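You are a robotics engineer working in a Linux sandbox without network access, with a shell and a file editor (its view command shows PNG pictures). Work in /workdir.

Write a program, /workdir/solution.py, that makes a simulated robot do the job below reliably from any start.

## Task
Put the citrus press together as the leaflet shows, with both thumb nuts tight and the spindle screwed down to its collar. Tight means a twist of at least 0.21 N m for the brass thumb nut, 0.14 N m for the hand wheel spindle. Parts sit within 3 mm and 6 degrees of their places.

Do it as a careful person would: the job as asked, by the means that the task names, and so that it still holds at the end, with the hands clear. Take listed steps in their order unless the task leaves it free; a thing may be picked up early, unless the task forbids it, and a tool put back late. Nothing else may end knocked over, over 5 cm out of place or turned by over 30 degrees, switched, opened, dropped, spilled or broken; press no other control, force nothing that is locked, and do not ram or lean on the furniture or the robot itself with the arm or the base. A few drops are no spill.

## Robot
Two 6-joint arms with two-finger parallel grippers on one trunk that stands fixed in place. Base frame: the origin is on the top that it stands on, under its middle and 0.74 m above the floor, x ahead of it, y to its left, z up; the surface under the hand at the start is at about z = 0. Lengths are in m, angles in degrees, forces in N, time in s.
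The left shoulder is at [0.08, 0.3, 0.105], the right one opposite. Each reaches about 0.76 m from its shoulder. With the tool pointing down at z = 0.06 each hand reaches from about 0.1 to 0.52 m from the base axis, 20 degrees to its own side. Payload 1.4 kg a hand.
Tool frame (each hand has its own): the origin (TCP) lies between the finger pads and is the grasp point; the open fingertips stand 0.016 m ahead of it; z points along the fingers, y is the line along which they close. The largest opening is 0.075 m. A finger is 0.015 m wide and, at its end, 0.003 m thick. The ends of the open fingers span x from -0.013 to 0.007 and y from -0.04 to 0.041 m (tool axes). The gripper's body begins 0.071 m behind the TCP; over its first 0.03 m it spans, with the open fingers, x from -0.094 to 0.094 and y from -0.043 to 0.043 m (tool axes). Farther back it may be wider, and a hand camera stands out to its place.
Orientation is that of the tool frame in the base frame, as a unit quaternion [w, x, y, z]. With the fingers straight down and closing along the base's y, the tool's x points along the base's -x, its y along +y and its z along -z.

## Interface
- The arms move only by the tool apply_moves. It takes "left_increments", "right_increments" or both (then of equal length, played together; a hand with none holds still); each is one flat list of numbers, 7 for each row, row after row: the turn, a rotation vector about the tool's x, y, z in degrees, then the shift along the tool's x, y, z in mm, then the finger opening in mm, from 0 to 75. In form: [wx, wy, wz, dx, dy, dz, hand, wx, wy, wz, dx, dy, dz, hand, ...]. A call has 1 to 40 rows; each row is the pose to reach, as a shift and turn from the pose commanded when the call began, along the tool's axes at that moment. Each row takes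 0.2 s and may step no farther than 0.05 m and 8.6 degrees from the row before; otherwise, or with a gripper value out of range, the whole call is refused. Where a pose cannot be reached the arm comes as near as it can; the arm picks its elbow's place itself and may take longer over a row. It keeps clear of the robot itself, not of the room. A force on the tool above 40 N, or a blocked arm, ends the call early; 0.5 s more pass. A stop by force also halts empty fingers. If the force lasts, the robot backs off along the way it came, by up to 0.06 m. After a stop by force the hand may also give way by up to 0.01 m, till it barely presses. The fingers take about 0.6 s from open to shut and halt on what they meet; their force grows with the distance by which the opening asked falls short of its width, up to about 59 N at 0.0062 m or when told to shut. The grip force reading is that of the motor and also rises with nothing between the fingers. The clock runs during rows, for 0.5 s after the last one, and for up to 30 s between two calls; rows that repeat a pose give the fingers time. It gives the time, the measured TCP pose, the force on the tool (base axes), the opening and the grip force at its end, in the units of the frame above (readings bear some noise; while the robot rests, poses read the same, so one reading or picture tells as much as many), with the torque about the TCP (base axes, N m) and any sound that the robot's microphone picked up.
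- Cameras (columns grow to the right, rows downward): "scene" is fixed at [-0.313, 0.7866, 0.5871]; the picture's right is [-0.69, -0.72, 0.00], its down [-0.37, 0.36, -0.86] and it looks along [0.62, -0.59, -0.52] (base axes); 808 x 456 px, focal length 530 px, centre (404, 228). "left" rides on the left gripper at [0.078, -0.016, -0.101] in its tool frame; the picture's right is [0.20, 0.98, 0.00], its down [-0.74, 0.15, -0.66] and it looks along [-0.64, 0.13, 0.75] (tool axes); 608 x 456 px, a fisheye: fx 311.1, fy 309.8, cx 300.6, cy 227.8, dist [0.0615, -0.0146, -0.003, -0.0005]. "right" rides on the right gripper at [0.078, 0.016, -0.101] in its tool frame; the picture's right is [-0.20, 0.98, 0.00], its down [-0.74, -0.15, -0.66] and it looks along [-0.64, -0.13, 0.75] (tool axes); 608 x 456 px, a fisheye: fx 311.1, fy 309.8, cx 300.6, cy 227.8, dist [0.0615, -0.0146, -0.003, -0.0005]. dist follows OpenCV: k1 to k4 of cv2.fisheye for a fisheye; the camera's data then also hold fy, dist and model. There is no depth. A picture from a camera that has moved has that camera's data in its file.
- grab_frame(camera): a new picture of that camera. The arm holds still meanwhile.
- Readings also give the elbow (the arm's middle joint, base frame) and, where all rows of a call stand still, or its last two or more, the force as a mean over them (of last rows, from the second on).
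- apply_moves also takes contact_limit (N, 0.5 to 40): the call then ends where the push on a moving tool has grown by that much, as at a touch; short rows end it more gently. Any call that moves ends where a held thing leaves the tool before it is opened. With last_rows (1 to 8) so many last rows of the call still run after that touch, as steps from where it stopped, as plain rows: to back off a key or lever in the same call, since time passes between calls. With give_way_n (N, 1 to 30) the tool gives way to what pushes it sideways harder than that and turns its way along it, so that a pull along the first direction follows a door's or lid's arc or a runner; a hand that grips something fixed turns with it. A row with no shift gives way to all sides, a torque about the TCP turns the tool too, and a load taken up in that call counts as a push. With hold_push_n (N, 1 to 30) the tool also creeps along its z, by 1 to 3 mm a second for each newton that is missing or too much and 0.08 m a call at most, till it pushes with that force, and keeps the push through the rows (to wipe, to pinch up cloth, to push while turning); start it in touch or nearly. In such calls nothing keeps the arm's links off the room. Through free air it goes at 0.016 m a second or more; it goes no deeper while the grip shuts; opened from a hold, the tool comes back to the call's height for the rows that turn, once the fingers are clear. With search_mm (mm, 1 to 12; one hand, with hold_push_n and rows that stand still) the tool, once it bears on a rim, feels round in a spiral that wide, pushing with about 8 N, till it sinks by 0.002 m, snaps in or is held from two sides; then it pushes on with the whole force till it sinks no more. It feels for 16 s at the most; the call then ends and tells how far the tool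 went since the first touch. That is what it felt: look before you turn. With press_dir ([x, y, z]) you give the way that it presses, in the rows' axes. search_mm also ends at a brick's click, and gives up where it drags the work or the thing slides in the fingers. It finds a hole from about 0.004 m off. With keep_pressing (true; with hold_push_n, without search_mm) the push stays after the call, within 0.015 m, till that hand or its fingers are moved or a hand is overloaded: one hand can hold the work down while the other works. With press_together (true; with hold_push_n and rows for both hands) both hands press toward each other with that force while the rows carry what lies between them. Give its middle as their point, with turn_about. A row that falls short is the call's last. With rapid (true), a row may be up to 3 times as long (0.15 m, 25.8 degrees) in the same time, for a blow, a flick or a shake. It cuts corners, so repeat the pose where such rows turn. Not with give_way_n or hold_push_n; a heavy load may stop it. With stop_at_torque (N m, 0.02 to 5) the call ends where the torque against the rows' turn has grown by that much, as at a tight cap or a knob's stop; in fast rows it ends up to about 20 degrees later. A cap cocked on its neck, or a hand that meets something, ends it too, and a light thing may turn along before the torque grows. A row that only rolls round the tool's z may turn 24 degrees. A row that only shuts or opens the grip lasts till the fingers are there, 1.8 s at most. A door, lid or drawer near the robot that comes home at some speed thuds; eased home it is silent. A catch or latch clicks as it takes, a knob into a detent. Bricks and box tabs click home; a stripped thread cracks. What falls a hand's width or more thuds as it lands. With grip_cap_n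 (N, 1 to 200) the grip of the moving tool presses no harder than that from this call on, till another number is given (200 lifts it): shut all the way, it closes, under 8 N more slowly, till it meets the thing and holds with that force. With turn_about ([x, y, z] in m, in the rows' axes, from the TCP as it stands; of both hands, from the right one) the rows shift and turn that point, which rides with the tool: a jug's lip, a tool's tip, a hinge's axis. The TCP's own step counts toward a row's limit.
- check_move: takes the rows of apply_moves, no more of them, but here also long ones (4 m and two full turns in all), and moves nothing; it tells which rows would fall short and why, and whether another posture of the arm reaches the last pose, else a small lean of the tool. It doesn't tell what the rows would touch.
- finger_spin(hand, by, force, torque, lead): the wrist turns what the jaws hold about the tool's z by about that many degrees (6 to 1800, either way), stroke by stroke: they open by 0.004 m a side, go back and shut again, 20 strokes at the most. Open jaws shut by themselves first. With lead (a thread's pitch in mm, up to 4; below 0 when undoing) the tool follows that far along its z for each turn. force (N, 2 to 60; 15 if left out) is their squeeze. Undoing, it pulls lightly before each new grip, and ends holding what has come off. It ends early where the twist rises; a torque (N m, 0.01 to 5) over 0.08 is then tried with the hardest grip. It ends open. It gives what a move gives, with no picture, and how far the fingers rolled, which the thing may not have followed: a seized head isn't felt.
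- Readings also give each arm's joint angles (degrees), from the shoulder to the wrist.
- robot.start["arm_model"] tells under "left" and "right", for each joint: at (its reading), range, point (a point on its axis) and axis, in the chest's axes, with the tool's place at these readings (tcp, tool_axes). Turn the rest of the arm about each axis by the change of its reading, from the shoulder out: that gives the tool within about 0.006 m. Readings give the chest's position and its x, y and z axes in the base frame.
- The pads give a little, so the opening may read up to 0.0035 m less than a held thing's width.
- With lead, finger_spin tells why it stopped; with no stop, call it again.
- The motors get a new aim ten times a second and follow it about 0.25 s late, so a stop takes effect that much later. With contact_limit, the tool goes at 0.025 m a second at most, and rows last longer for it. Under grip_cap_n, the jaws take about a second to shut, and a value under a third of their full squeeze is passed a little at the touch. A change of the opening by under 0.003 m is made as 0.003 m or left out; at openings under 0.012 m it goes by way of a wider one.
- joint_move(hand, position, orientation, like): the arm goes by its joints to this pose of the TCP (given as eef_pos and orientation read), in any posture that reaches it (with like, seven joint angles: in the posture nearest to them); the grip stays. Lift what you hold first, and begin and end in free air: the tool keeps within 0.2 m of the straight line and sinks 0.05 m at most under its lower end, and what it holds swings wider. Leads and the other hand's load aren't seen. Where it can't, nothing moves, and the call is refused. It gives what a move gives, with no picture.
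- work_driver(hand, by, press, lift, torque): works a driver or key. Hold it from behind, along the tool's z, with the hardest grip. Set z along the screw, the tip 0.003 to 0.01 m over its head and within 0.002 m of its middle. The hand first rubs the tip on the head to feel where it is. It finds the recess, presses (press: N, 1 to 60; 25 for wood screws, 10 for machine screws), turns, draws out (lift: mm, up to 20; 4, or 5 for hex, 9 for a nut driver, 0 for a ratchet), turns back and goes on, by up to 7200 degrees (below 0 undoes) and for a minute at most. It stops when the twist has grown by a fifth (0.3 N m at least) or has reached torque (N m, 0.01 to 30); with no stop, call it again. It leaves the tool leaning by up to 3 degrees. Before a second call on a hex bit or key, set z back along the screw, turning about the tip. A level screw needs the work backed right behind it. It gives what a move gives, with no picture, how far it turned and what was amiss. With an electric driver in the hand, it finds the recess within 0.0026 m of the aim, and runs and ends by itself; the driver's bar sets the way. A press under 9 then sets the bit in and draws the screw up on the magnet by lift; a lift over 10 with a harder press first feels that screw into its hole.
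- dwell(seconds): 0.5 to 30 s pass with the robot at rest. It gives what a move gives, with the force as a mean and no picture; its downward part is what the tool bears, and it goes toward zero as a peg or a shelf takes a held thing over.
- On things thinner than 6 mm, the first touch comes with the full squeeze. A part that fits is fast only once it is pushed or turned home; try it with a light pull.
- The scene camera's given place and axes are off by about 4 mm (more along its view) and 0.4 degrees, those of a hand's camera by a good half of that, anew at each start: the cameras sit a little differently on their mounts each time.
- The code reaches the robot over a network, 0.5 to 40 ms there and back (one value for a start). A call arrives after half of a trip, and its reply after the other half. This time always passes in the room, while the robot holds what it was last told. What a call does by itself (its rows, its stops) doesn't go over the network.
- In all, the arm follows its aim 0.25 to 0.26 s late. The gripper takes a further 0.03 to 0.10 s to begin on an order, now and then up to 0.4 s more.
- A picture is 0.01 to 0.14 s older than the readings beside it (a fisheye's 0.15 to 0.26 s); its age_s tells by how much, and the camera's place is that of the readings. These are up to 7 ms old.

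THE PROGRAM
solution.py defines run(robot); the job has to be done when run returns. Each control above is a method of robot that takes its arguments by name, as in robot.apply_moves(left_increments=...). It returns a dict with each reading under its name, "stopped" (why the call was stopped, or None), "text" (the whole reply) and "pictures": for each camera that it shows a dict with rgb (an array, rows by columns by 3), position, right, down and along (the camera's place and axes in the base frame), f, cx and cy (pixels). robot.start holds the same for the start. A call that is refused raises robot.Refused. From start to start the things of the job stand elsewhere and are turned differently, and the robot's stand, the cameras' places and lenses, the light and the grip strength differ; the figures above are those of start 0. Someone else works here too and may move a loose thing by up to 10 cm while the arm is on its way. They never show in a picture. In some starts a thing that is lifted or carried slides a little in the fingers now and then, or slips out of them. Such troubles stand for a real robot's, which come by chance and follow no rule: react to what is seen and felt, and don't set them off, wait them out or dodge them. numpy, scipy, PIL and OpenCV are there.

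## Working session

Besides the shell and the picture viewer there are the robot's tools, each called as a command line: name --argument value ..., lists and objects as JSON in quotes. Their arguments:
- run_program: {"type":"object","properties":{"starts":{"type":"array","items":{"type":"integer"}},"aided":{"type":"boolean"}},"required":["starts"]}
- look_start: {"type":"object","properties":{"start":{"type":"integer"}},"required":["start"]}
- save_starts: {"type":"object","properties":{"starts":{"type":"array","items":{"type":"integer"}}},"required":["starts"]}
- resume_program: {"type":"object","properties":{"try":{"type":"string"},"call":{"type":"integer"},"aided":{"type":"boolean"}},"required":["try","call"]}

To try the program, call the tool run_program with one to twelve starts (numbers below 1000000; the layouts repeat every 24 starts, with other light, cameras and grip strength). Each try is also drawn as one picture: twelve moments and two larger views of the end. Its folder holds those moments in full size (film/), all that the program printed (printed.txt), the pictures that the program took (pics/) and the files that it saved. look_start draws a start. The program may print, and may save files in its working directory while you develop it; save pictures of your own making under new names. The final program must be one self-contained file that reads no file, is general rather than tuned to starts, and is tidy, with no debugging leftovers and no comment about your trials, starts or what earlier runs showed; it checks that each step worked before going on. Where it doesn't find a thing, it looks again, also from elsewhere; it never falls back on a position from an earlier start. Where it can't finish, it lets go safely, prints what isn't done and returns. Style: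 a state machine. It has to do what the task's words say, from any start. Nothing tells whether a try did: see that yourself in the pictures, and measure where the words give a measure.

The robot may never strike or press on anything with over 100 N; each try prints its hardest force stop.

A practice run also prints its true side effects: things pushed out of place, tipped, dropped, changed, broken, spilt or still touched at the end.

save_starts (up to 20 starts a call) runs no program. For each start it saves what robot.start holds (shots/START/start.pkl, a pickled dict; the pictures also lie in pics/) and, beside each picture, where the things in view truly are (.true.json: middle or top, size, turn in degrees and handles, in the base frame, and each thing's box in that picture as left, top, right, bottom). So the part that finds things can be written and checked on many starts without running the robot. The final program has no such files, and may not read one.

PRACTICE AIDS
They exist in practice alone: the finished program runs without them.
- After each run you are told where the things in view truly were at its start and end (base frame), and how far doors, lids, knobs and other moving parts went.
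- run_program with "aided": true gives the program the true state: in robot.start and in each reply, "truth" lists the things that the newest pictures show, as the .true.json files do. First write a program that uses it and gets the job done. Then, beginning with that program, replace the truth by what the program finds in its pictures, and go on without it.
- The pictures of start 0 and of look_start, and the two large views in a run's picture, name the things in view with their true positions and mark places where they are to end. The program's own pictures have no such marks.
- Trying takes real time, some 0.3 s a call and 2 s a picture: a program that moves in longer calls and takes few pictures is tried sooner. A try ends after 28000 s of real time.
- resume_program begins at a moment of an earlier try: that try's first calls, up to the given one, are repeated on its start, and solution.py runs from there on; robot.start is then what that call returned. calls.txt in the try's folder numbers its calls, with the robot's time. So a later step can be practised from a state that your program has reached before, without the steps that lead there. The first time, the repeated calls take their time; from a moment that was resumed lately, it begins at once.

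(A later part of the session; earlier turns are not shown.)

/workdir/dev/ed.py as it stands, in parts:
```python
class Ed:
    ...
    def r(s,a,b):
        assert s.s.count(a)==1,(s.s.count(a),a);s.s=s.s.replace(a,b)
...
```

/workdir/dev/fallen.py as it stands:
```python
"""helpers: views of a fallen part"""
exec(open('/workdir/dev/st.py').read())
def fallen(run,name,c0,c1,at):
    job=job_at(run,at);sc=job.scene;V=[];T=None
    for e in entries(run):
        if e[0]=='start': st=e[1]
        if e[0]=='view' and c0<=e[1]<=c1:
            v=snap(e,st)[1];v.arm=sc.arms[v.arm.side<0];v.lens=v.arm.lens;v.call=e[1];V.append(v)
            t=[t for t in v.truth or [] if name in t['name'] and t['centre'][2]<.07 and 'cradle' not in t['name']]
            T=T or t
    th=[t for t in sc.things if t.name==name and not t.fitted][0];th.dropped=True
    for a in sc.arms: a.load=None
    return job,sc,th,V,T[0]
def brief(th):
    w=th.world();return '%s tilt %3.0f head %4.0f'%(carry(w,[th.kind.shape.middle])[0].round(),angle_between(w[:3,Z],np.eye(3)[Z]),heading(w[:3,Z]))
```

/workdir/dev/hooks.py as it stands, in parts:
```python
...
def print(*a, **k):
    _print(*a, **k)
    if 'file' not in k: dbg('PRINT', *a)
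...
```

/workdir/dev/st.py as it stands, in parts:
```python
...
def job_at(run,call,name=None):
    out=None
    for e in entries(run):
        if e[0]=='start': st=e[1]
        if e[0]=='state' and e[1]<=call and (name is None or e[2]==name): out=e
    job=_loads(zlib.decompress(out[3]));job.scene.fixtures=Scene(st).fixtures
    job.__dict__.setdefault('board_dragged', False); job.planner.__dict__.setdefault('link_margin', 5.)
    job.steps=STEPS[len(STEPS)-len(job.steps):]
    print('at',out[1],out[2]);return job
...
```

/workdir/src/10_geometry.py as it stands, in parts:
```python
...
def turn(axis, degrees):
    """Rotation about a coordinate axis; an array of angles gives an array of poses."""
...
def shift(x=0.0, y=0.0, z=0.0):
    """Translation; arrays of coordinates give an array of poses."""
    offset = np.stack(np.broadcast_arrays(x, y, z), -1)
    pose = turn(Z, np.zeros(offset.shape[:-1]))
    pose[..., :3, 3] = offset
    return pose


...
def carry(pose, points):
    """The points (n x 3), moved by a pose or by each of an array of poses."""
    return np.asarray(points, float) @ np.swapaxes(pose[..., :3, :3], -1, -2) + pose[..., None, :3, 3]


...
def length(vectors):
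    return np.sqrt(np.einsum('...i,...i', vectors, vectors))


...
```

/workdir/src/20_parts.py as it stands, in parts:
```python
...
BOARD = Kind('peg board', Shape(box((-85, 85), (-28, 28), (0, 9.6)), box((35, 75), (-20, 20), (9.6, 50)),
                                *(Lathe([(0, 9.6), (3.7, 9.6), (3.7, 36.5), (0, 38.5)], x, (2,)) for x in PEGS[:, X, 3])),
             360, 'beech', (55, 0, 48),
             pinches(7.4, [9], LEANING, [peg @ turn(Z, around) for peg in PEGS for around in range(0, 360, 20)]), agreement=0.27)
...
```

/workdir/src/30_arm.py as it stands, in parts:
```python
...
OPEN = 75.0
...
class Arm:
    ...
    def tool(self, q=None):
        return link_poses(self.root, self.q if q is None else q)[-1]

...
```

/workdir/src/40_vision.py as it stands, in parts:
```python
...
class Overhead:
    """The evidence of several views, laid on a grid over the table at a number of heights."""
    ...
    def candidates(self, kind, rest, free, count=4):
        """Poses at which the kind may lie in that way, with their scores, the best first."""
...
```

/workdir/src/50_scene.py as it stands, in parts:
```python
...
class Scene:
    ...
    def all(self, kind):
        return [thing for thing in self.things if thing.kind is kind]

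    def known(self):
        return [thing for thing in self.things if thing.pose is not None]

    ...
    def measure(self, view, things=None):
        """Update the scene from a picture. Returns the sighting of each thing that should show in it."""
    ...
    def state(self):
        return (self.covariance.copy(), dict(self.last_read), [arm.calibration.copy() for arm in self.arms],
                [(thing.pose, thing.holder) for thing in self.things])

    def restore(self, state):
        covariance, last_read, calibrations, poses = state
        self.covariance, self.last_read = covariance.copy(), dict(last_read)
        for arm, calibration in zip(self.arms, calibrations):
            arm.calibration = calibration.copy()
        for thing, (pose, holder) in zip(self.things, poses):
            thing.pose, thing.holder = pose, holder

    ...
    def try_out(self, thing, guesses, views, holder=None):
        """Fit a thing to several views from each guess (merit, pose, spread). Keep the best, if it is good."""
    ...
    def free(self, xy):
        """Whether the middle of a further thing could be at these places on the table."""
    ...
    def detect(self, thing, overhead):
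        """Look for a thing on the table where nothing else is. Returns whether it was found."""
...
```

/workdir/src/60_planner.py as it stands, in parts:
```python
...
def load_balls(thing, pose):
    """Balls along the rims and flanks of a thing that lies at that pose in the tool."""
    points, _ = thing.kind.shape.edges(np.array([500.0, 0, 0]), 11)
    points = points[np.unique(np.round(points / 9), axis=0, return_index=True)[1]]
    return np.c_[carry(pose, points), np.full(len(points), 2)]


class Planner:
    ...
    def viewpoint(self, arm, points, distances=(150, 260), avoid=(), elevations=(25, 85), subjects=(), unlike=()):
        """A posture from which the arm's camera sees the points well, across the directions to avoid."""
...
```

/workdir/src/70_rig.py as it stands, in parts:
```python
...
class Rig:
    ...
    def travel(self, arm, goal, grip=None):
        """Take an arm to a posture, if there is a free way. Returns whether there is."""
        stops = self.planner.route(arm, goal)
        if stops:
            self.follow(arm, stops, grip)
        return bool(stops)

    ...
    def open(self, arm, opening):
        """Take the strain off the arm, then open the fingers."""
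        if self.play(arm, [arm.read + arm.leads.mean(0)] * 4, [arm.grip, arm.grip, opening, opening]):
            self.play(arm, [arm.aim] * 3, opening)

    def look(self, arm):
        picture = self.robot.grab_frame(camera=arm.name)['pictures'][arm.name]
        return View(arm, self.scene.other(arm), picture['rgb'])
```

```bash
cd /workdir; python3 - <<'EOF'
exec(open('dev/ed.py').read())
with Ed('src/50_scene.py') as e:
    e.r('''    def world(self):
        if self.holder is None:''','''    def lies(self, middle):
        """Each way in which it may lie with its middle about there: the pose and its spread."""
        for rest in self.rests:
            leaning = abs(rest[Z, Z]) < 0.99
            for pose in turn(Z, np.arange(0, 360 if leaning else 1, 30)) @ rest:
                offset = middle - carry(pose, [self.kind.shape.middle])[0]
                yield shift(*offset[:2]) @ pose, [2, 2, 12, 8, 8, 1] if leaning else [0.02, 0.02, 0.02, 8, 8, 0.1]

    def world(self):
        if self.holder is None:''')
    e.r('''            for view in chosen[:2]:
                self.measure(view, [thing])
            scores = [sighting.agreement for view in chosen[::-1] for sighting in self.measure(view, [thing]).values()]
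''','''            scores = [sighting.agreement for view in chosen[:2] for sighting in self.measure(view, [thing]).values()]
            if max(scores, default=0) > 0.7 * best_score:
                scores = [sighting.agreement for view in chosen[::-1] for sighting in self.measure(view, [thing]).values()]
''')
    e.r('''    def free(self, xy):
        """Whether the middle of a further thing could be at these places on the table."""''','''    def free(self, xy, ignore=()):
        """Whether the middle of a further thing could be at these places on the table."""''')
    e.r('''for thing in self.known()]:
            inside = carry''','''for thing in self.known() if thing not in ignore]:
            inside = carry''')
    e.r("guesses[:4 + 4 * thing.astray]","guesses[:4]")
with Ed('src/80_lookout.py') as e:
    e.r('''    def missing(self):''','''    def circle(self, thing, elevations):
        """Bring each hand's camera in turn near a thing, from a new side each time. Yields the arms as they arrive."""
        world, sights = thing.world(), []
        points = carry(world, load_balls(thing, shift())[::3, :3])
        for arm in sorted(self.scene.arms, key=lambda arm: length((arm.tool() - world)[:3, 3])) * 3:
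            q = self.planner.viewpoint(arm, points, (140, 280), sights, elevations, [thing])
            if len(sights) < 4 and q is not None and self.rig.travel(arm, q, OPEN):
                sights.append(world[:3, 3] - (arm.tool() @ arm.mount)[:3, 3])
                yield arm

    def trace(self, thing, overhead):
        """Look for a thing that may have fallen over: try all lies at the likely places, and again from near by."""
        scene, shape, places = self.scene, thing.kind.shape, []
        for rest in thing.rests:
            for _, pose in overhead.candidates(thing.kind, rest, lambda xy: scene.free(xy, scene.all(BOARD)), 3):
                middle = carry(pose, [shape.middle])[0]
                if all(length((middle - place)[:2]) > 22 for place in places):
                    places.append(middle)
        places.sort(key=lambda place: length((place - self.near)[:2]))
        guesses = [(0.2 - length((place - self.near)[:2]) / 2000, *lie) for place in places[:6] for lie in thing.lies(place)]
        if scene.try_out(thing, guesses, self.views):
            self.views += [self.rig.look(arm) for arm in self.circle(thing, (25, 60))]
            guesses = [(0.12, *lie) for lie in thing.lies(carry(thing.pose, [shape.middle])[0])]
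            thing.pose = None
            scene.try_out(thing, guesses, self.views)

    def missing(self):''')
    e.r('''            scene.detect(thing, overhead)
''','''            if thing.astray and thing.kind.tumbles:
                self.trace(thing, overhead)
            else:
                scene.detect(thing, overhead)
''')
EOF
cat > dev/trace.py <<'EOF'
"""trace.py: the search for fallen parts on logged pictures"""
exec(open('/workdir/dev/fallen.py').read())
CASES={'56':('022_start56','cup',110,110,[(112,114,116),(123,125,127),(132,134,136)],(129,138)),
'58':('022_start58','dome',242,242,[(244,246,248),(250,252,254)],()),
'63':('022_start63','dome',191,191,[(193,195,197),(199,201,203)],()),
'61':('022_start61','funnel',166,166,[(168,170,172),(175,177,179)],()),
'68':('022_start68','funnel',138,138,[(140,142,144),(147,149,151)],()),
'57':('022_start57','nut',328,328,[(330,332,334),(437,439,441),(455,457,459),(461,463,465)],(467,471)),
'64':('022_start64','sleeve',230,230,[(232,234,236),(267,269,271,272,273,274,275,276,277,278,279)],()),
'60':('022_start60','sleeve',251,251,[tuple(range(252,260)),tuple(range(281,300))],()),
}
for k in sys.argv[1:]:
    run,name,c0,at,subs,near=CASES[k]
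    job,sc,th,V,T=fallen(run,name,c0,max(max(s) for s in subs+[near or (0,)]),at);lo=job.lookout;th=[t for t in sc.things if t.name==name and t.pose is None][0];th.astray=True
    print('==',k,name,[(np.round(np.array(t['centre'])*1000),t['tilt']) for t in V[0].truth+V[1].truth if name in t['name']][:2],'near',lo.near.round())
    s0=sc.state()
    for sub in subs:
        sc.restore(s0);lo.views=[v for v in V if v.call in sub];t0=time.time();n=len(lo.views)
        def circle(thing,el):
            print('   first',brief(thing),'%.2f'%thing.agreement,'%.0fs'%(time.time()-t0));lo.views+=[v for v in V if v.call in near];return []
        lo.circle=circle;lo.trace(th,Overhead(sc,lo.views))
        print('  ',n,'views',brief(th)+' %.2f'%th.agreement if th.pose is not None else None,'%.0fs'%(time.time()-t0),flush=True)
EOF
sed -i 's/th.dropped=True/th.astray=False/' dev/fallen.py; sed -i "s/    job.steps=STEPS/    [(t.__dict__.setdefault('astray',t.__dict__.get('dropped',False)),t.__dict__.setdefault('misfits',0)) for t in job.scene.things]\n    job.steps=STEPS/" dev/st.py
export OMP_NUM_THREADS=1 OPENBLAS_NUM_THREADS=1; time (timeout 550 python3 dev/trace.py 56 58 63 61 > /tmp/m0.txt 2>&1 & timeout 550 python3 dev/trace.py 68 57 64 60  > /tmp/m1.txt 2>&1; wait); cat /tmp/m0.txt /tmp/m1.txt
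```

```text
at 110 search
== 56 cup [(array([322., 399.,  27.]), 86), (array([322., 399.,  27.]), 86)] near [273. 341.  71.]
   first [325. 397.  27.] tilt  88 head   53 0.51 9s
   3 views [324. 397.  27.] tilt  87 head   52 0.47 11s
   first [324. 397.  26.] tilt  88 head   53 0.40 9s
   3 views [324. 397.  27.] tilt  88 head   53 0.42 12s
   first [324. 396.  27.] tilt  87 head   53 0.52 5s
   3 views [324. 397.  27.] tilt  87 head   53 0.50 8s
at 242 search
== 58 dome [(array([ 215., -389.,   24.]), 123), (array([ 215., -389.,   24.]), 123)] near [ 243. -496.   87.]
   first [ 216. -389.   24.] tilt 122 head  -51 0.45 5s
   3 views [ 216. -389.   24.] tilt 122 head  -51 0.44 7s
   first [ 215. -388.   23.] tilt 123 head  -52 0.45 4s
   3 views [ 215. -388.   23.] tilt 123 head  -52 0.44 8s
at 191 search
== 63 dome [(array([ 192., -212.,   24.]), 124), (array([ 192., -212.,   24.]), 124)] near [ 108. -221.  113.]
   first [ 197. -208.   26.] tilt 120 head  178 0.42 4s
   3 views [ 198. -207.   26.] tilt 120 head  177 0.40 6s
   first [ 198. -206.   24.] tilt 123 head  178 0.50 4s
   3 views [ 198. -207.   24.] tilt 123 head  178 0.48 7s
at 166 search
== 61 funnel [(array([270., 121., 118.]), 0), (array([ 227., -168.,   22.]), 180)] near [261. -64.  99.]
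   first [ 229. -167.   22.] tilt 180 head    8 0.55 4s
   3 views [ 229. -167.   22.] tilt 180 head   14 0.54 6s
   first [ 228. -171.   22.] tilt 180 head    9 0.50 2s
   3 views [ 228. -172.   22.] tilt 180 head    7 0.48 4s
at 138 search
== 68 funnel [(array([314., 271., 118.]), 0), (array([ 78., 163.,  22.]), 180)] near [162. 104.  98.]
   first [ 74. 164.  22.] tilt 180 head  -42 0.55 8s
   3 views [ 74. 164.  22.] tilt 180 head  -39 0.53 11s
   first [ 71. 163.  22.] tilt 180 head   97 0.49 2s
   3 views [ 71. 163.  22.] tilt 180 head   95 0.48 3s
at 328 search
== 57 nut [(array([-113.,  -91.,    8.]), 0), (array([254., 383.,   8.]), 180)] near [302. 237.  85.]
   first [267. 379.   8.] tilt   0 head  -58 0.45 2s
   3 views [267. 378.   8.] tilt 180 head  -83 0.46 6s
   first [266. 377.   8.] tilt 180 head   39 0.56 2s
   3 views [266. 378.   8.] tilt 180 head  -70 0.55 5s
   first [268. 374.   8.] tilt 180 head   58 0.52 2s
   3 views [267. 377.   8.] tilt 180 head  -74 0.43 5s
   first [267. 379.   8.] tilt   0 head -131 0.50 2s
   3 views [267. 378.   8.] tilt 180 head  -76 0.48 6s
at 230 search
== 64 sleeve [(array([ 349., -161.,   55.]), 0), (array([ 341., -251.,   57.]), 57)] near [ 356. -219.   76.]
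   first [ 353. -251.   49.] tilt  57 head  -99 0.69 29s
   3 views [ 356. -251.   48.] tilt  56 head -100 0.65 35s
   first [ 352. -249.   51.] tilt  54 head -103 0.67 23s
   4 views [ 352. -250.   50.] tilt  54 head -103 0.64 28s
at 251 search
== 60 sleeve [(array([425.,  90.,  55.]), 0), (array([652.,  54.,   9.]), 90)] near [458.  46. 107.]
   first [423.  95.  45.] tilt   0 head  139 0.72 16s
   4 views [424.  95.  45.] tilt   0 head  157 0.61 21s
   first [648.  58.   9.] tilt  90 head -162 0.59 19s
   10 views [648.  58.   9.] tilt  90 head   18 0.59 26s
real	2m29.799s
user	3m37.499s
sys	0m0.780s
```

```bash
cd /workdir; ls; wc -l src/*.py; cat src/90_job.py
```

```text
__pycache__
build.sh
dev
pics
runs
shots
solution.py
src
src_v10
src_v11
src_v5
src_v6
src_v7
src_v8
src_v9
start0
    30 src/00_head.py
   231 src/10_geometry.py
   164 src/20_parts.py
   225 src/30_arm.py
   232 src/40_vision.py
   360 src/50_scene.py
   371 src/60_planner.py
   174 src/70_rig.py
    97 src/80_lookout.py
   634 src/90_job.py
  2518 total
# ---------------------------------------------------------------------------------------------
# The job
# ---------------------------------------------------------------------------------------------
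GRIP_FORCE = 55
RUNNING_GRIP = 8  # N; with this grip the pads slip on a threaded part before it is tight
FELT_TWIST = 0.2  # N m; a smaller twist cannot be told from the joints' friction
ENTRY = 7.0  # a part is lined up this far above where it has to find its way in
SLIDE = (1.5, 9, 1.5, 4, 0.4, 4)  # the twist by which a part may slide between the pads
SETBACKS = 8  # so many things may go wrong in one step


@dataclass(eq=False)
class Errand:
    """One arm taking one part from its place to its seat or, if a spot is given, to that spot."""
    thing: Thing
    arm: Arm = None
    hold: Hold = None
    start: Place = None
    spot: Place = None
    target: np.ndarray = None  # the tool pose that the hand is going to, or working at
    turned: np.ndarray = field(default_factory=shift)  # the part's turn about its own z there
    span: float = 0.0  # how far the hand can swing it clockwise from there
    grasped: np.ndarray = None  # the part's pose in the tool before it was lifted
    width: float = 0.0  # the opening with which it is held
    clear: float = 0.0  # the height to which it has to be lifted straight to be free
    watched: bool = False  # the other hand's camera looks on
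    attempts: int = 0


class Job:
    """Each state is a method that returns the next state, or None at the end."""

    def __init__(self, robot):
        self.scene = Scene(robot.start)
        self.planner = Planner(self.scene)
        self.rig = Rig(robot, self.scene, self.planner)
        self.lookout = Lookout(self.scene, self.planner, self.rig)
        self.steps, self.errand, self.failed, self.setbacks = list(STEPS), None, None, 0
        self.board_dragged = False

    def run(self, state):
        while state and self.setbacks < 2 * SETBACKS:
            try:
                state = state()
            except Setback as setback:
                print(f'{state.__name__}: {setback}')
                self.failed, self.setbacks, state = state.__name__, self.setbacks + 1, self.recover
        print('Not done: ' + ', '.join(step.kind.name for step in self.steps) if self.steps else 'The press is put together.')

    # --- getting to know the table ---

    def get_up(self):
        for arm in self.scene.arms:
            self.rig.rise(arm)
        return self.find_base

    def find_base(self):
        """Find the base, the leaflet and the wall, keeping within the room that is known to be free."""
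        scene, lookout = self.scene, self.lookout
        leaflet, = scene.all(LEAFLET)
        for _ in range(6):
            known = len(lookout.views)
            lookout.near = None if leaflet.pose is None else carry(leaflet.pose, [(40, -150, 0)])[0]
            lookout.sweep(scene.arms[::-1] if known else scene.arms, 4 if leaflet.pose is None else 2)
            if scene.base.pose is not None:
                scene.calibrate(lookout.views[known:])
            elif not scene.detect_base(lookout.views):
                continue
            if scene.detect_wall(lookout.views):
                self.planner.floor, lookout.near = SLEEVE_TOPS, None
                lookout.study_base(scene.arms[::-1], 3)
                return self.find_parts
        raise Setback('the base or the leaflet is not to be seen')

    def find_parts(self):
        scene, lookout = self.scene, self.lookout
        for _ in range(4):
            lookout.sweep(scene.arms, 3)
            overhead = Overhead(scene, lookout.views)
            scene.walls = scene.wall_behind(*scene.all(LEAFLET), overhead)
            lookout.recognise(overhead)
            if not lookout.missing():
                break
        return self.choose

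    def search(self):
        """Look for the part that is needed next, from new places each time: on the table, and on its seat."""
        scene, lookout, kind = self.scene, self.lookout, self.steps[0].kind
        self.planner.floor = SLEEVE_TOPS
        arms = sorted(scene.arms, key=lambda arm: length(arm.tool()[:3, 3] - lookout.near))
        for attempt in range(6):
            lookout.sweep([arms[attempt % 2]], 3)
            lookout.recognise(Overhead(scene, lookout.views))
            missing = [thing for thing in lookout.missing() if thing.kind is kind]
            if attempt and missing and missing[0].astray and self.inspect(missing[0], self.seat().world):
                self.errand = Errand(missing[0])
                return self.check
            for thing in missing:
                thing.astray |= attempt > 1
            if not lookout.missing() or attempt and self.candidates():
                return self.choose
        raise Setback(f'the {kind.name} is not to be found')

    def candidates(self):
        """The parts that could be used for the next step."""
        return [thing for thing in self.scene.known() if thing.kind is self.steps[0].kind and not thing.fitted]

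    def lose(self, things):
        """Forget where these things are, and look for them again."""
        print(f'Looking again for the {things[0].name}.')
        self.lookout.begin(things[0].world()[:3, 3])
        self.errand, self.setbacks = None, self.setbacks + 1
        for thing in things:
            thing.pose = thing.holder = None
        return self.search

    def observe(self, arm, thing, *spreads, frame=None, least=None):
        """Take a picture to find a thing that may have shifted, and measure the rest. Returns as `refit`."""
        scene, view = self.scene, self.rig.look(arm)
        found = scene.refit(view, thing, spreads, frame, least)
        base = scene.measure(view, [other for other in scene.known() if other is not thing]).get(scene.base)
        if base and base.count > 80 and base.agreement < BASE.agreement:
            scene.refit(view, scene.base, [(0, 0, 4, 12, 12, 0), (0, 0, 12, 60, 60, 0)], least=0.42)
        return found

    # --- taking a part ---

    def seat(self):
        step, base = self.steps[0], self.scene.base
        return Place(base.world() @ step.seat, step.narrows[0] + ENTRY - step.seat[Z, 3], base, step.thread is not None)

    def goal(self):
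        return self.errand.spot or self.seat()

    def place_of(self, thing):
        """Where a thing is; one that is in the press comes out the way it went in."""
        world, seat = thing.world(), self.seat()
        return Place(world, max(seat.rise - (world - seat.world)[Z, 3], 10) if thing.holder else LIFT, thing.holder)

    def choose(self):
        """Plan the next errand."""
        self.errand, self.planner.floor = None, CRUISE
        if not self.steps or self.setbacks >= SETBACKS:
            return self.finish
        planner, seat, things = self.planner, self.seat(), self.candidates()
        things = [thing for thing in things if thing.holder] or things
        if not things:
            self.lookout.begin(seat.world[:3, 3])
            return self.search
        if seat.threaded and things[0].holder:
            self.errand = Errand(things[0])
            return self.take_up
        if plan := planner.fetch({thing: self.place_of(thing) for thing in things}, seat):
            thing, arm, hold, spot = plan
            self.errand = Errand(thing, arm, hold, self.place_of(thing), spot)
            return self.reach
        planner.shunned = []
        if things[0].holder:
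            raise Setback(f'no hand can take the {things[0].name} out again')
        board, = self.scene.all(BOARD)
        idle = board.pose is not None and not self.board_dragged and all(each.fitted for each in self.scene.all(SLEEVE))
        if self.setbacks and idle and (plan := planner.drag(things[0])):
            self.errand = Errand(board, *plan[:2], self.place_of(board), plan[2])
            return self.reach
        return self.lose(things[:1] + [other for other in self.scene.known() if other.kind.holds and not other.holder
                                       and 0 < length((other.pose - things[0].pose)[:2, 3]) < 150])

    def approach(self, hold, tools, ease, rise):
        """Take the hand to above the easiest of the tool poses to which there is a way. Returns its index."""
        errand, rig = self.errand, self.rig
        arm, thing = errand.arm, errand.thing
        rig.park(self.scene.other(arm))
        for index, lane in self.planner.accesses(arm, thing, hold, tools, ease, rise):
            errand.target, errand.turned = tools[index], thing.kind.turns()[index]
            way = lane + [shift(z=rise) @ tools[index]]
            if rig.travel(arm, arm.solve(way[0]), None if arm.load else gape(hold.width)):
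                rig.glide(arm, way[1:])
                return index
        self.planner.shunned += [(arm, tool) for tool in tools[::1 + len(tools) // 8]]
        raise Setback(f'the {arm.name} hand finds no way there for the {thing.name}')

    def still_there(self, least=None):
        """Measure the part that is to be taken, as it may have been moved. Returns False if it is gone."""
        thing, world = self.errand.thing, self.errand.thing.world()
        leaning = world[Z, Z] < 0.99
        frame = shift(*carry(world, [thing.kind.patch])[0]) @ turn(Z, heading(world[:3, Z]))
        spread = (0, 4 * leaning, 6 * (leaning or thing.kind.period > 0), 8, 8, 0)
        return self.observe(self.errand.arm, thing, spread, frame=frame, least=least) is not False or thing.holder is not None

    def reach(self):
        """Put the open fingers round the part, and see that it is still there."""
        errand, rig, planner = self.errand, self.rig, self.planner
        arm, thing, hold, rise = errand.arm, errand.thing, errand.hold, errand.start.rise
        (tools,), (ease,) = planner.options(arm, thing, thing.world(), rise, [hold])
        self.approach(hold, tools, ease, rise)
        for _ in range(3):
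            if not self.still_there():
                self.withdraw(arm, thing)
                return self.lose([thing])
            tool = thing.world() @ errand.turned @ hold.tool
            if planner.clearance(arm, arm.solve(shift(z=[0, rise]) @ tool), gape(hold.width), ignore=[thing]).min() < -1.5:
                raise Setback(f'there is no room for the hand at the {thing.name}')
            rig.settle(arm, shift(z=rise) @ tool, [(0, 0, 0)], 2.5)
            opening = planner.widest(arm, tool, rise, thing, hold.width)
            rig.glide(arm, [tool], 8, grip=opening if abs(opening - arm.grip) > 3 else None)
            if self.still_there(0.2):  # less of it shows between the fingers
                target = thing.world() @ errand.turned @ hold.tool
                if length((target - tool)[:3, 3]) < 3.5 and rig.settle(arm, target, [(0, 0, 10)], 1.4, 0.7) < 3.5:
                    return self.grasp
            rig.glide(arm, [shift(z=rise) @ tool], 10)
        raise Setback(f'the fingers do not get round the {thing.name}')

    def grasp(self):
        errand, rig, scene = self.errand, self.rig, self.scene
        arm, thing, hold = errand.arm, errand.thing, errand.hold
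        rig.shut(arm, GRIP_FORCE)
        dbg('  gripped', thing.name, round(arm.opening, 1), 'of', hold.width)
        if not max(hold.width - 5, 1) < arm.opening < hold.width + 3:
            raise Setback(f'the fingers have not closed on the {thing.name} as they should')
        tool, world = arm.tool(), thing.world()
        aside = carry(inverse(tool) @ world @ errand.turned, [hold.tool[:3, 3]])[0, Y]
        scene.put(thing, tool @ shift(y=-aside) @ inverse(tool) @ world, arm, [1.5, 2, 1.5, 1, 0.4, 1], tool @ shift(z=9))
        scene.loosen(thing, [0, 0, 3 * bool(thing.kind.period), 0, 0, 0])
        arm.load, errand.grasped, errand.width = thing, thing.pose, arm.opening
        errand.start.world, errand.clear = world, world[Z, 3] + errand.start.rise
        if thing.kind is BOARD:  # it is slid along the table
            self.board_dragged = True
            return self.set_down
        rig.glide(arm, [shift(z=rise) @ tool for rise in (errand.start.rise / 3, errand.start.rise)], 8)
        return self.deliver

    def holding(self):
        return self.errand.arm.opening > max(self.errand.width - 6, 1)

    def see_load(self):
        """See that the part is still in the hand, and measure it there, as it may have slid."""
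        arm, thing = self.errand.arm, self.errand.thing
        if not self.holding():
            raise Setback(f'the {thing.name} is not in the hand')
        found = self.observe(arm, thing, SLIDE, (3, 25, 3, 8, 0.4, 8), frame=arm.tool() @ shift(z=9), least=0.24)
        dbg('  in hand', found, twist_of(thing.pose @ inverse(self.errand.grasped)).round(1))
        if found is False and not self.errand.spot:
            raise Setback(f'the {thing.name} does not show where it should in the hand')

    # --- setting it down ---

    def present_hold(self):
        """How the part is held; on the table, one that has sagged in the fingers comes to lie as it was taken."""
        errand = self.errand
        return Hold(inverse(errand.grasped if errand.spot else errand.thing.pose), errand.hold.width, 0)

    def tool_for(self, height):
        """The tool pose that has the part so high above its goal."""
        return shift(z=height) @ self.goal().world @ self.errand.turned @ self.present_hold().tool

    def height(self):
        """How far the part is above its seat."""
        return (self.errand.thing.world() - self.seat().world)[Z, 3]

    def key_points(self):
        """The points of the part, in its own axes, that must be in line."""
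        return [(POST, 0, 0), (-POST, 0, 0)] if self.errand.thing.kind.period else [(0, 0, 0)]

    def deliver(self):
        """Take the part to above its goal."""
        self.see_load()
        errand, goal, hold = self.errand, self.goal(), self.present_hold()
        errand.clear = 0
        (tools,), (ease,) = self.planner.placings(errand.arm, errand.thing, goal, [hold])
        index = self.approach(hold, tools, ease, goal.rise)
        errand.clear = goal.world[Z, 3] + goal.rise
        if goal.threaded:
            errand.span = self.planner.swings(errand.arm, errand.thing, goal.world, goal.rise, [hold])[1][0, index]
        return self.set_down if errand.spot else self.line_up

    def set_down(self):
        if not self.holding():
            raise Setback(f'the {self.errand.thing.name} is not in the hand')
        self.rig.glide(self.errand.arm, [self.tool_for(0)], 6, push=0)
        return self.release

    def watch(self, points):
< truncated lines 312-382 >
...(2), carry(errand.thing.pose, [(0, 0, 0)]), 0.6)
        dbg('  hover', (errand.thing.world() - self.goal().world)[:3, 3])
        if self.height() > 3.5:
            self.sink(0, 4)
        return self.release

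    def release(self):
        errand, rig, scene = self.errand, self.rig, self.scene
        arm, thing, goal = errand.arm, errand.thing, self.goal()
        free = (1, 1, 0) if self.steps[0].loose else (0, 0, goal.threaded)
        world = shift(*(thing.world() - goal.world)[:3, 3] * free) @ goal.world @ errand.turned
        rig.open(arm, gape(errand.hold.width))
        arm.load = None
        if goal.holder:
            scene.put(thing, world, goal.holder, [0.7, 0.7, 0.2 * bool(thing.kind.period), 0.7, 0.7, 0.7])
            scene.loosen(scene.base, [0, 0, 0.05, 0.15, 0.15, 0])
        else:
            scene.put(thing, world, None, [0.02, 0.02, 2, 2, 2, 0.5])
        self.withdraw(arm, thing)
        return self.choose if errand.spot else self.check

    def withdraw(self, arm, thing):
        """Take the open hand straight up off a part, and on to where it has room."""
        if arm.opening < gape(self.errand.hold.width) - 4:
            raise Setback(f'the {arm.name} hand has not let go of the {thing.name}')
        tool, planner = arm.tool(), self.planner
        top = load_balls(thing, thing.world())[:, Z].max()
        lifted = shift(z=np.arange(6, max(top + 28 - tool[Z, 3], 19), 6)) @ tool
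        for _ in range(2):
            gaps = planner.clearance(arm, arm.solve(lifted), arm.opening, ignore=[thing])
            for pose in lifted[np.minimum.accumulate(gaps) > np.clip(gaps[0] - 2, -10, 0)][::-1]:
                lane = planner.lane(arm, pose, arm.opening, alone=False)
                if lane is not None:
                    self.rig.glide(arm, [pose] + lane, 12)
                    return
            self.rig.park(self.scene.other(arm))
        self.rig.glide(arm, [tool @ shift(z=-40)], 10)

    # --- threads ---

    def swing(self, start, end, lift=0.0, pace=8.0, **manner):
        """Swing the hand round the thread, between two angles clockwise of where its strokes begin.

        Returns whether the twist ended the swing.
        """
        errand, pitch = self.errand, self.steps[0].thread.pitch
        arm, shares = errand.arm, easing(int(abs(end - start) / pace + 0.99) or 1)
        heights = self.height() - pitch * shares * max(end - start, 0) / 360
        heights = np.maximum(heights, 0) + lift * np.minimum(1, 5 * np.minimum(shares, 1 - shares))
        poses = shift(z=heights) @ self.seat().world @ errand.turned @ turn(Z, -start - shares * (end - start))
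        cut = self.rig.lead(arm, poses @ (self.present_hold() if arm.load else errand.hold).tool, **manner) or ''
        if cut and 'the torque grew' not in cut and 'left the tool' not in cut:
            raise Setback(f'the {arm.name} arm was stopped ({cut})')
        return 'the torque grew' in cut

    def swung(self):
        """How far clockwise of the strokes' beginning the hand is."""
        errand = self.errand
        return -twist_of(errand.arm.tool() @ inverse(self.seat().world @ errand.turned @ errand.hold.tool))[Z]

    def stroke_start(self):
        errand = self.errand
        return shift(z=max(self.height(), 0)) @ self.seat().world @ errand.turned @ errand.hold.tool

    def swing_back(self):
        """Open the fingers, and take them back round the part to where a stroke begins."""
        errand, opening = self.errand, gape(self.errand.hold.width + SWING_ROOM)
        for _ in range(3):
            if self.swung() > 6 or errand.arm.opening < opening - 4:
                self.swing(self.swung(), 0, lift=2 * (self.swung() > 6), grip=opening)
        if all(self.rig.settle(errand.arm, self.stroke_start(), [(0, 0, 9)], 2, 1.2) > 4.5 for _ in range(2)):
            raise Setback(f'the fingers do not come to rest round the {errand.thing.name}')

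    def start_thread(self):
        """Push the part onto its thread and give it a first turn."""
        errand = self.errand
        for _ in range(4):
            height = self.height()
            self.rig.glide(errand.arm, [self.tool_for(height - 1)], 3, push=3)
            dbg('  push', round(self.height(), 2))
            if self.height() > height - 1.5:
                break
        self.swing(0, errand.span, pace=5, push=3)
        dbg('  started', errand.span, round(self.height(), 2))
        return self.release

    def take_up(self):
        """Put the hand that can swing farthest round a part that sits on its thread."""
        errand, seat = self.errand, self.seat()
        plan = self.planner.best_swing(errand.thing, seat)
        if not plan:
            self.planner.shunned = []
            raise Setback(f'no hand can turn the {errand.thing.name}')
        errand.arm, errand.hold, tools, spans = plan
        index = self.approach(errand.hold, tools, spans - spans.max() + 20, min(self.height() + 20, seat.rise))
        errand.span = spans[index]
        dbg('  swing', errand.arm.name, 'tilt %.0f' % angle_between(errand.hold.tool[:3, 2], -np.eye(3)[2]), errand.span)
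        self.see_thread()
        self.rig.glide(errand.arm, [self.stroke_start()], 6, grip=gape(errand.hold.width + SWING_ROOM))
        self.swing_back()
        return self.screw

    def see_thread(self):
        """Measure how far down its thread the part is."""
        thing = self.errand.thing
        self.scene.put(thing, shift(z=self.height()) @ self.seat().world, self.scene.base, [0.3, 0.3, 0, 0.3, 0.3, 0.2])
        if self.observe(self.errand.arm, thing, (1, 1, 0, 0, 0, 6)) is False:
            raise Setback(f'the {thing.name} does not show on its thread')

    def screw(self):
        """Run the part down stroke by stroke, and see that it sinks."""
        errand, pitch = self.errand, self.steps[0].thread.pitch
        arm, thing, advance = errand.arm, errand.thing, pitch * errand.span / 360
        pushes, stalls, misses = 0 if errand.attempts else 2, 0, 0
        while stalls < 4:
            height = self.height()
            needed = max(int((height + 0.3) / advance) + 1, 3 if errand.attempts or stalls else 1)
            for stroke in range(min(needed, 5)):
                push = 1.5 * (1 + stalls) * (stroke < pushes)
                self.swing(0, errand.span, push=push, grip=0, grip_cap_n=RUNNING_GRIP + 3 * push)
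                dbg('  stroke %.1f' % self.height(), 'open %.1f' % arm.opening, 'swung %.0f' % self.swung(), 'Tz %.2f' % self.twist())
                if arm.opening > errand.hold.width - 6:
                    thing.pose = shift(z=-np.clip(pitch * self.swung() / 360, 0, max(self.height(), 0))) @ thing.pose
                elif (misses := misses + 1) > 2:
                    raise Setback(f'the fingers do not hold the {thing.name}')
                self.swing_back()
            self.see_thread()
            dbg('  height %.2f' % self.height(), 'of %.2f' % (height - min(needed, 5) * advance), tr(thing.name))
            stalled = height - self.height() < 0.4 * min(needed, 5) * advance
            if self.height() < 2.5 and (needed <= 5 or stalled):
                return self.tighten
            pushes, stalls = (5, stalls + 1) if stalled else (0, 0)
        raise Setback(f'the {thing.name} does not go down its thread')

    def twist(self):
        """The torque (N m) about the thread that the hand reads."""
        arm = self.errand.arm
        return (arm.torque + np.cross((arm.tool() - self.seat().world)[:3, 3] / 1000, arm.force))[Z]

    def tighten(self):
        """Turn the part slowly with a firm grip, till its twist is felt in two strokes running."""
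        errand, thread = self.errand, self.steps[0].thread
        span, manner, firm = min(errand.span, 45), dict(pace=2, push=0, relax=False), []
        self.swing(0, span, **manner)
        friction = self.twist()
        self.swing_back()
        while len(firm) < 2 or firm[-1] != firm[-2] and len(firm) < 6:
            self.rig.shut(errand.arm, thread.grip)
            if errand.arm.opening < errand.hold.width - 6:
                raise Setback(f'the fingers have lost the {errand.thing.name}')
            stopped = self.swing(0, span, stop_at_torque=4 * thread.twist, **manner)
            firm.append(stopped or self.twist() - friction > max(thread.twist, FELT_TWIST))
            dbg('  tighten', stopped, 'swung %.0f' % self.swung(), 'Tz %.2f - %.2f' % (self.twist(), friction), 'grip', self.rig.robot.last[errand.arm.name + '_gripper_force'])
            self.swing_back()
            dbg('   ', tr(errand.thing.name) if self.rig.look(errand.arm) else '')
        errand.attempts += 1
        # A part that has stayed down through several rounds of strokes is as tight as the firm grip makes it.
        if not all(firm[-2:]) and errand.attempts < 4:
            return self.screw
        errand.thing.tight = True
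        self.withdraw(errand.arm, errand.thing)
        return self.check

    # --- checking and putting right ---

    def inspect(self, thing, world):
        """Look from two sides for a part at about that pose in the press. Returns whether it is there."""
        scene, before, sights = self.scene, (thing.pose, thing.holder), []
        scene.put(thing, world, scene.base, np.full(6, 0.2))
        points = carry(world, load_balls(thing, shift())[::3, :3])
        for arm in sorted(scene.arms, key=lambda arm: length((arm.tool() - world)[:3, 3])) * 2:
            q = self.planner.viewpoint(arm, points, (140, 280), sights, (8, 45), [thing])
            if q is not None and self.rig.travel(arm, q, OPEN):
                if self.observe(arm, thing, self.seat_spread(0.2 if sights else 1)):
                    sights.append(world[:3, 3] - (arm.tool() @ arm.mount)[:3, 3])
            if len(sights) == 2:
                break
        if not sights:
            thing.pose, thing.holder = before
        return bool(sights)

    def seat_spread(self, share=1.0):
        """How far off its seat a part may have come to rest."""
        step = self.steps[0]
        return share * np.array([2, 4, 1, 2, 2, 8] if step.kind.period else [2, 2, 0, 4, 4, 12 if step.thread else 6])

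    def sits(self):
        """Whether the part is on its seat or, if it is yet to be tightened, on its thread."""
        thing, step = self.errand.thing, self.steps[0]
        points = carry(inverse(step.seat) @ thing.pose, self.key_points())
        rise, aside = points[:, Z].max(), length(points.mean(0)[:2])
        dbg('  sits rise %.1f aside %.1f' % (rise, aside), 'tilt %.1f' % angle_between(thing.pose[:3, Z], np.eye(3)[Z]), tr(thing.name, 0.03))
        highest = 2.5 if not step.thread else 3 if thing.tight else step.narrows[0] - step.seat[Z, 3]
        return -6 < rise < highest and aside < (2.3 + 0.4 * self.setbacks if step.loose else 5.5)

    def check(self):
        """See that the part sits as it should; if it does not, the step is done again."""
        errand, scene, step = self.errand, self.scene, self.steps[0]
        thing, world = errand.thing, errand.thing.world()
        arms = scene.arms if errand.watched else [errand.arm] if errand.arm else []
        found = False
        for arm in sorted(arms, key=lambda arm: arm is errand.arm):
            found = self.observe(arm, thing, self.seat_spread(0.2 if found else 1)) or found
        if arms and not (found and self.sits()) and not self.inspect(thing, world):
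            thing.astray, thing.tight = True, False
            return self.lose([thing])
        if not self.sits():
            thing.tight = False
            raise Setback(f'the {thing.name} does not sit as it should')
        if thing.tight or not step.thread:
            thing.fitted, self.planner.shunned, self.setbacks = True, [], 0
            self.steps.pop(0)
        return self.choose

    def recover(self):
        """After a setback: get the hand free, and see what has become of the part."""
        errand, rig = self.errand, self.rig
        if not self.scene.wall_found:
            return self.find_base if self.setbacks < SETBACKS else None
        if not errand or not errand.arm:
            return self.choose
        arm, thing = errand.arm, errand.thing
        errand.watched = False
        rig.park(self.scene.other(arm))
        if arm.load and self.holding():
            return self.retreat
        if self.failed != 'check':
            self.shun()
        dropped, arm.load = arm.load, None
        if dropped:
            self.scene.put(thing, thing.world(), None, np.zeros(6))
        rig.open(arm, max(arm.opening, gape(errand.hold.width)))
        if self.failed != 'check' and length((arm.tool() - thing.world())[:3, 3]) < thing.kind.shape.size + 60:
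            self.withdraw(arm, thing)
        thing.astray, self.errand = thing.astray or bool(dropped), None
        return self.lose([thing]) if dropped else self.choose

    def shun(self):
        if self.errand.target is not None:
            self.planner.shunned.append((self.errand.arm, self.errand.target))

    def retreat(self):
        """With the part still in the hand: let it go where it is safe, or else lift it clear for a new attempt."""
        errand = self.errand
        arm, lift = errand.arm, errand.clear - errand.thing.world()[Z, 3]
        errand.attempts += 1
        if errand.attempts > 1 or self.failed == 'grasp':
            self.shun()
        if errand.thing.kind is BOARD:
            errand.spot = Place(errand.thing.world())
            return self.release
        if self.failed == 'grasp':
            errand.spot, errand.turned = errand.start, shift()
            return self.set_down
        if self.failed in ('start_thread', 'release') or self.failed == 'retreat' and lift > ENTRY + 3:
            return self.release
        if self.failed == 'lower':  # it was not where it was thought to be
            self.scene.loosen(errand.thing, SLIDE, arm.tool() @ shift(z=9))
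            errand.thing.agreement = 1.0
        if lift > 0 and self.failed != 'retreat':
            self.rig.glide(arm, [shift(z=lift) @ arm.tool()], 8)
        again = errand.attempts < (2 if self.failed == 'deliver' else 3) and self.setbacks < SETBACKS
        return self.deliver if again and not errand.spot else self.set_aside

    def set_aside(self):
        """Pick a spot on the table for a part that the hand cannot fit as it holds it."""
        errand = self.errand
        hold = Hold(inverse(errand.grasped), errand.hold.width, 0)
        for spot in [*self.planner.spots(errand.thing), errand.start]:
            (tools,), (ease,) = self.planner.placings(errand.arm, errand.thing, spot, [hold])
            if spot is errand.start or any(self.planner.accesses(errand.arm, errand.thing, hold, tools, ease - 20, spot.rise)):
                errand.spot = spot
                return self.deliver

    def finish(self):
        for arm in self.scene.arms:
            self.rig.park(arm)


def run(robot):
    job = Job(robot)
    job.run(job.get_up)
```

```bash
cd /workdir; sed -n 305,390p src/90_job.py
```

```text
            if errand.watched:
                self.observe(scene.other(arm), thing, (0.5, 3, 0.5, 2, 0.3, 2), frame=arm.tool() @ shift(z=9))
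            points = carry(thing.pose, self.key_points())
            miss = length((carry(arm.tool(), points) - carry(self.tool_for(rise), points)) * [1, 1, 0.3]).max()
            dbg('  miss', round(miss, 2), 'sd', np.sqrt(np.diag(scene.doubt(thing, (0, 0, 0), scene.base))).round(2))
            rig.settle(arm, self.tool_for(rise), points, tolerance)
            if miss < tolerance + 0.8 + 0.5 * rounds:
                break
        return self.lower

    def sink(self, height, slack=2.0):
        """Lower the part to a height above its seat, jiggling it under a light push if it catches.

        Once it has been jiggled, it may stay above that height by the slack.
        """
        errand, rig = self.errand, self.rig
        arm, thing = errand.arm, errand.thing
        for radius in (0, 1.2, 2.2, 3.2):
            if radius:
                share = np.linspace(0, 1, 21)[1:]
                around, size = 5 * np.pi * share, radius * np.minimum(1, 3 * np.minimum(share, 1 - share))
                centre = shift(*thing.world()[:3, 3])
                swing = turn(Z, 0.6 * size * np.sin(around * 0.6) * bool(thing.kind.period))
                sway = shift(size * np.cos(around), size * np.sin(around)) @ centre @ swing @ inverse(centre)
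                rig.glide(arm, sway @ self.tool_for(self.height()), 3, push=2 + radius / 2)
            if not radius or self.height() > height + 2:
                rig.glide(arm, [self.tool_for(height)], 3 if self.height() - height < 30 else 8, push=min(radius, 1))
            dbg('  sink', height, 'radius', radius, '->', round(self.height(), 2), (thing.world() - self.goal().world)[:2, 3])
            if not self.holding():
                raise Setback(f'the {thing.name} is not in the hand')
            if self.height() < height + (max(slack, 2) if radius else 2):
                return
        raise Setback(f'the {thing.name} does not go down')

    def lower(self):
        """Lower the part through each of its narrows, and then onto its seat or its thread."""
        errand, step = self.errand, self.steps[0]
        entered = np.array(step.narrows) - step.seat[Z, 3] - 5
        for height in entered[entered > 4]:
            self.sink(height)
        if step.thread:
            return self.start_thread
        if not step.loose:
            self.sink(0, min(entered[-1], 10))
            return self.release
        self.sink(4)
        if not errand.watched:
            self.see_load()
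        self.rig.settle(errand.arm, self.tool_for(2), carry(errand.thing.pose, [(0, 0, 0)]), 0.6)
        dbg('  hover', (errand.thing.world() - self.goal().world)[:3, 3])
        if self.height() > 3.5:
            self.sink(0, 4)
        return self.release

    def release(self):
        errand, rig, scene = self.errand, self.rig, self.scene
        arm, thing, goal = errand.arm, errand.thing, self.goal()
        free = (1, 1, 0) if self.steps[0].loose else (0, 0, goal.threaded)
        world = shift(*(thing.world() - goal.world)[:3, 3] * free) @ goal.world @ errand.turned
        rig.open(arm, gape(errand.hold.width))
        arm.load = None
        if goal.holder:
            scene.put(thing, world, goal.holder, [0.7, 0.7, 0.2 * bool(thing.kind.period), 0.7, 0.7, 0.7])
            scene.loosen(scene.base, [0, 0, 0.05, 0.15, 0.15, 0])
        else:
            scene.put(thing, world, None, [0.02, 0.02, 2, 2, 2, 0.5])
        self.withdraw(arm, thing)
        return self.choose if errand.spot else self.check

    def withdraw(self, arm, thing):
        """Take the open hand straight up off a part, and on to where it has room."""
        if arm.opening < gape(self.errand.hold.width) - 4:
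            raise Setback(f'the {arm.name} hand has not let go of the {thing.name}')
        tool, planner = arm.tool(), self.planner
        top = load_balls(thing, thing.world())[:, Z].max()
        lifted = shift(z=np.arange(6, max(top + 28 - tool[Z, 3], 19), 6)) @ tool
        for _ in range(2):
            gaps = planner.clearance(arm, arm.solve(lifted), arm.opening, ignore=[thing])
            for pose in lifted[np.minimum.accumulate(gaps) > np.clip(gaps[0] - 2, -10, 0)][::-1]:
                lane = planner.lane(arm, pose, arm.opening, alone=False)
                if lane is not None:
                    self.rig.glide(arm, [pose] + lane, 12)
                    return
            self.rig.park(self.scene.other(arm))
        self.rig.glide(arm, [tool @ shift(z=-40)], 10)
```

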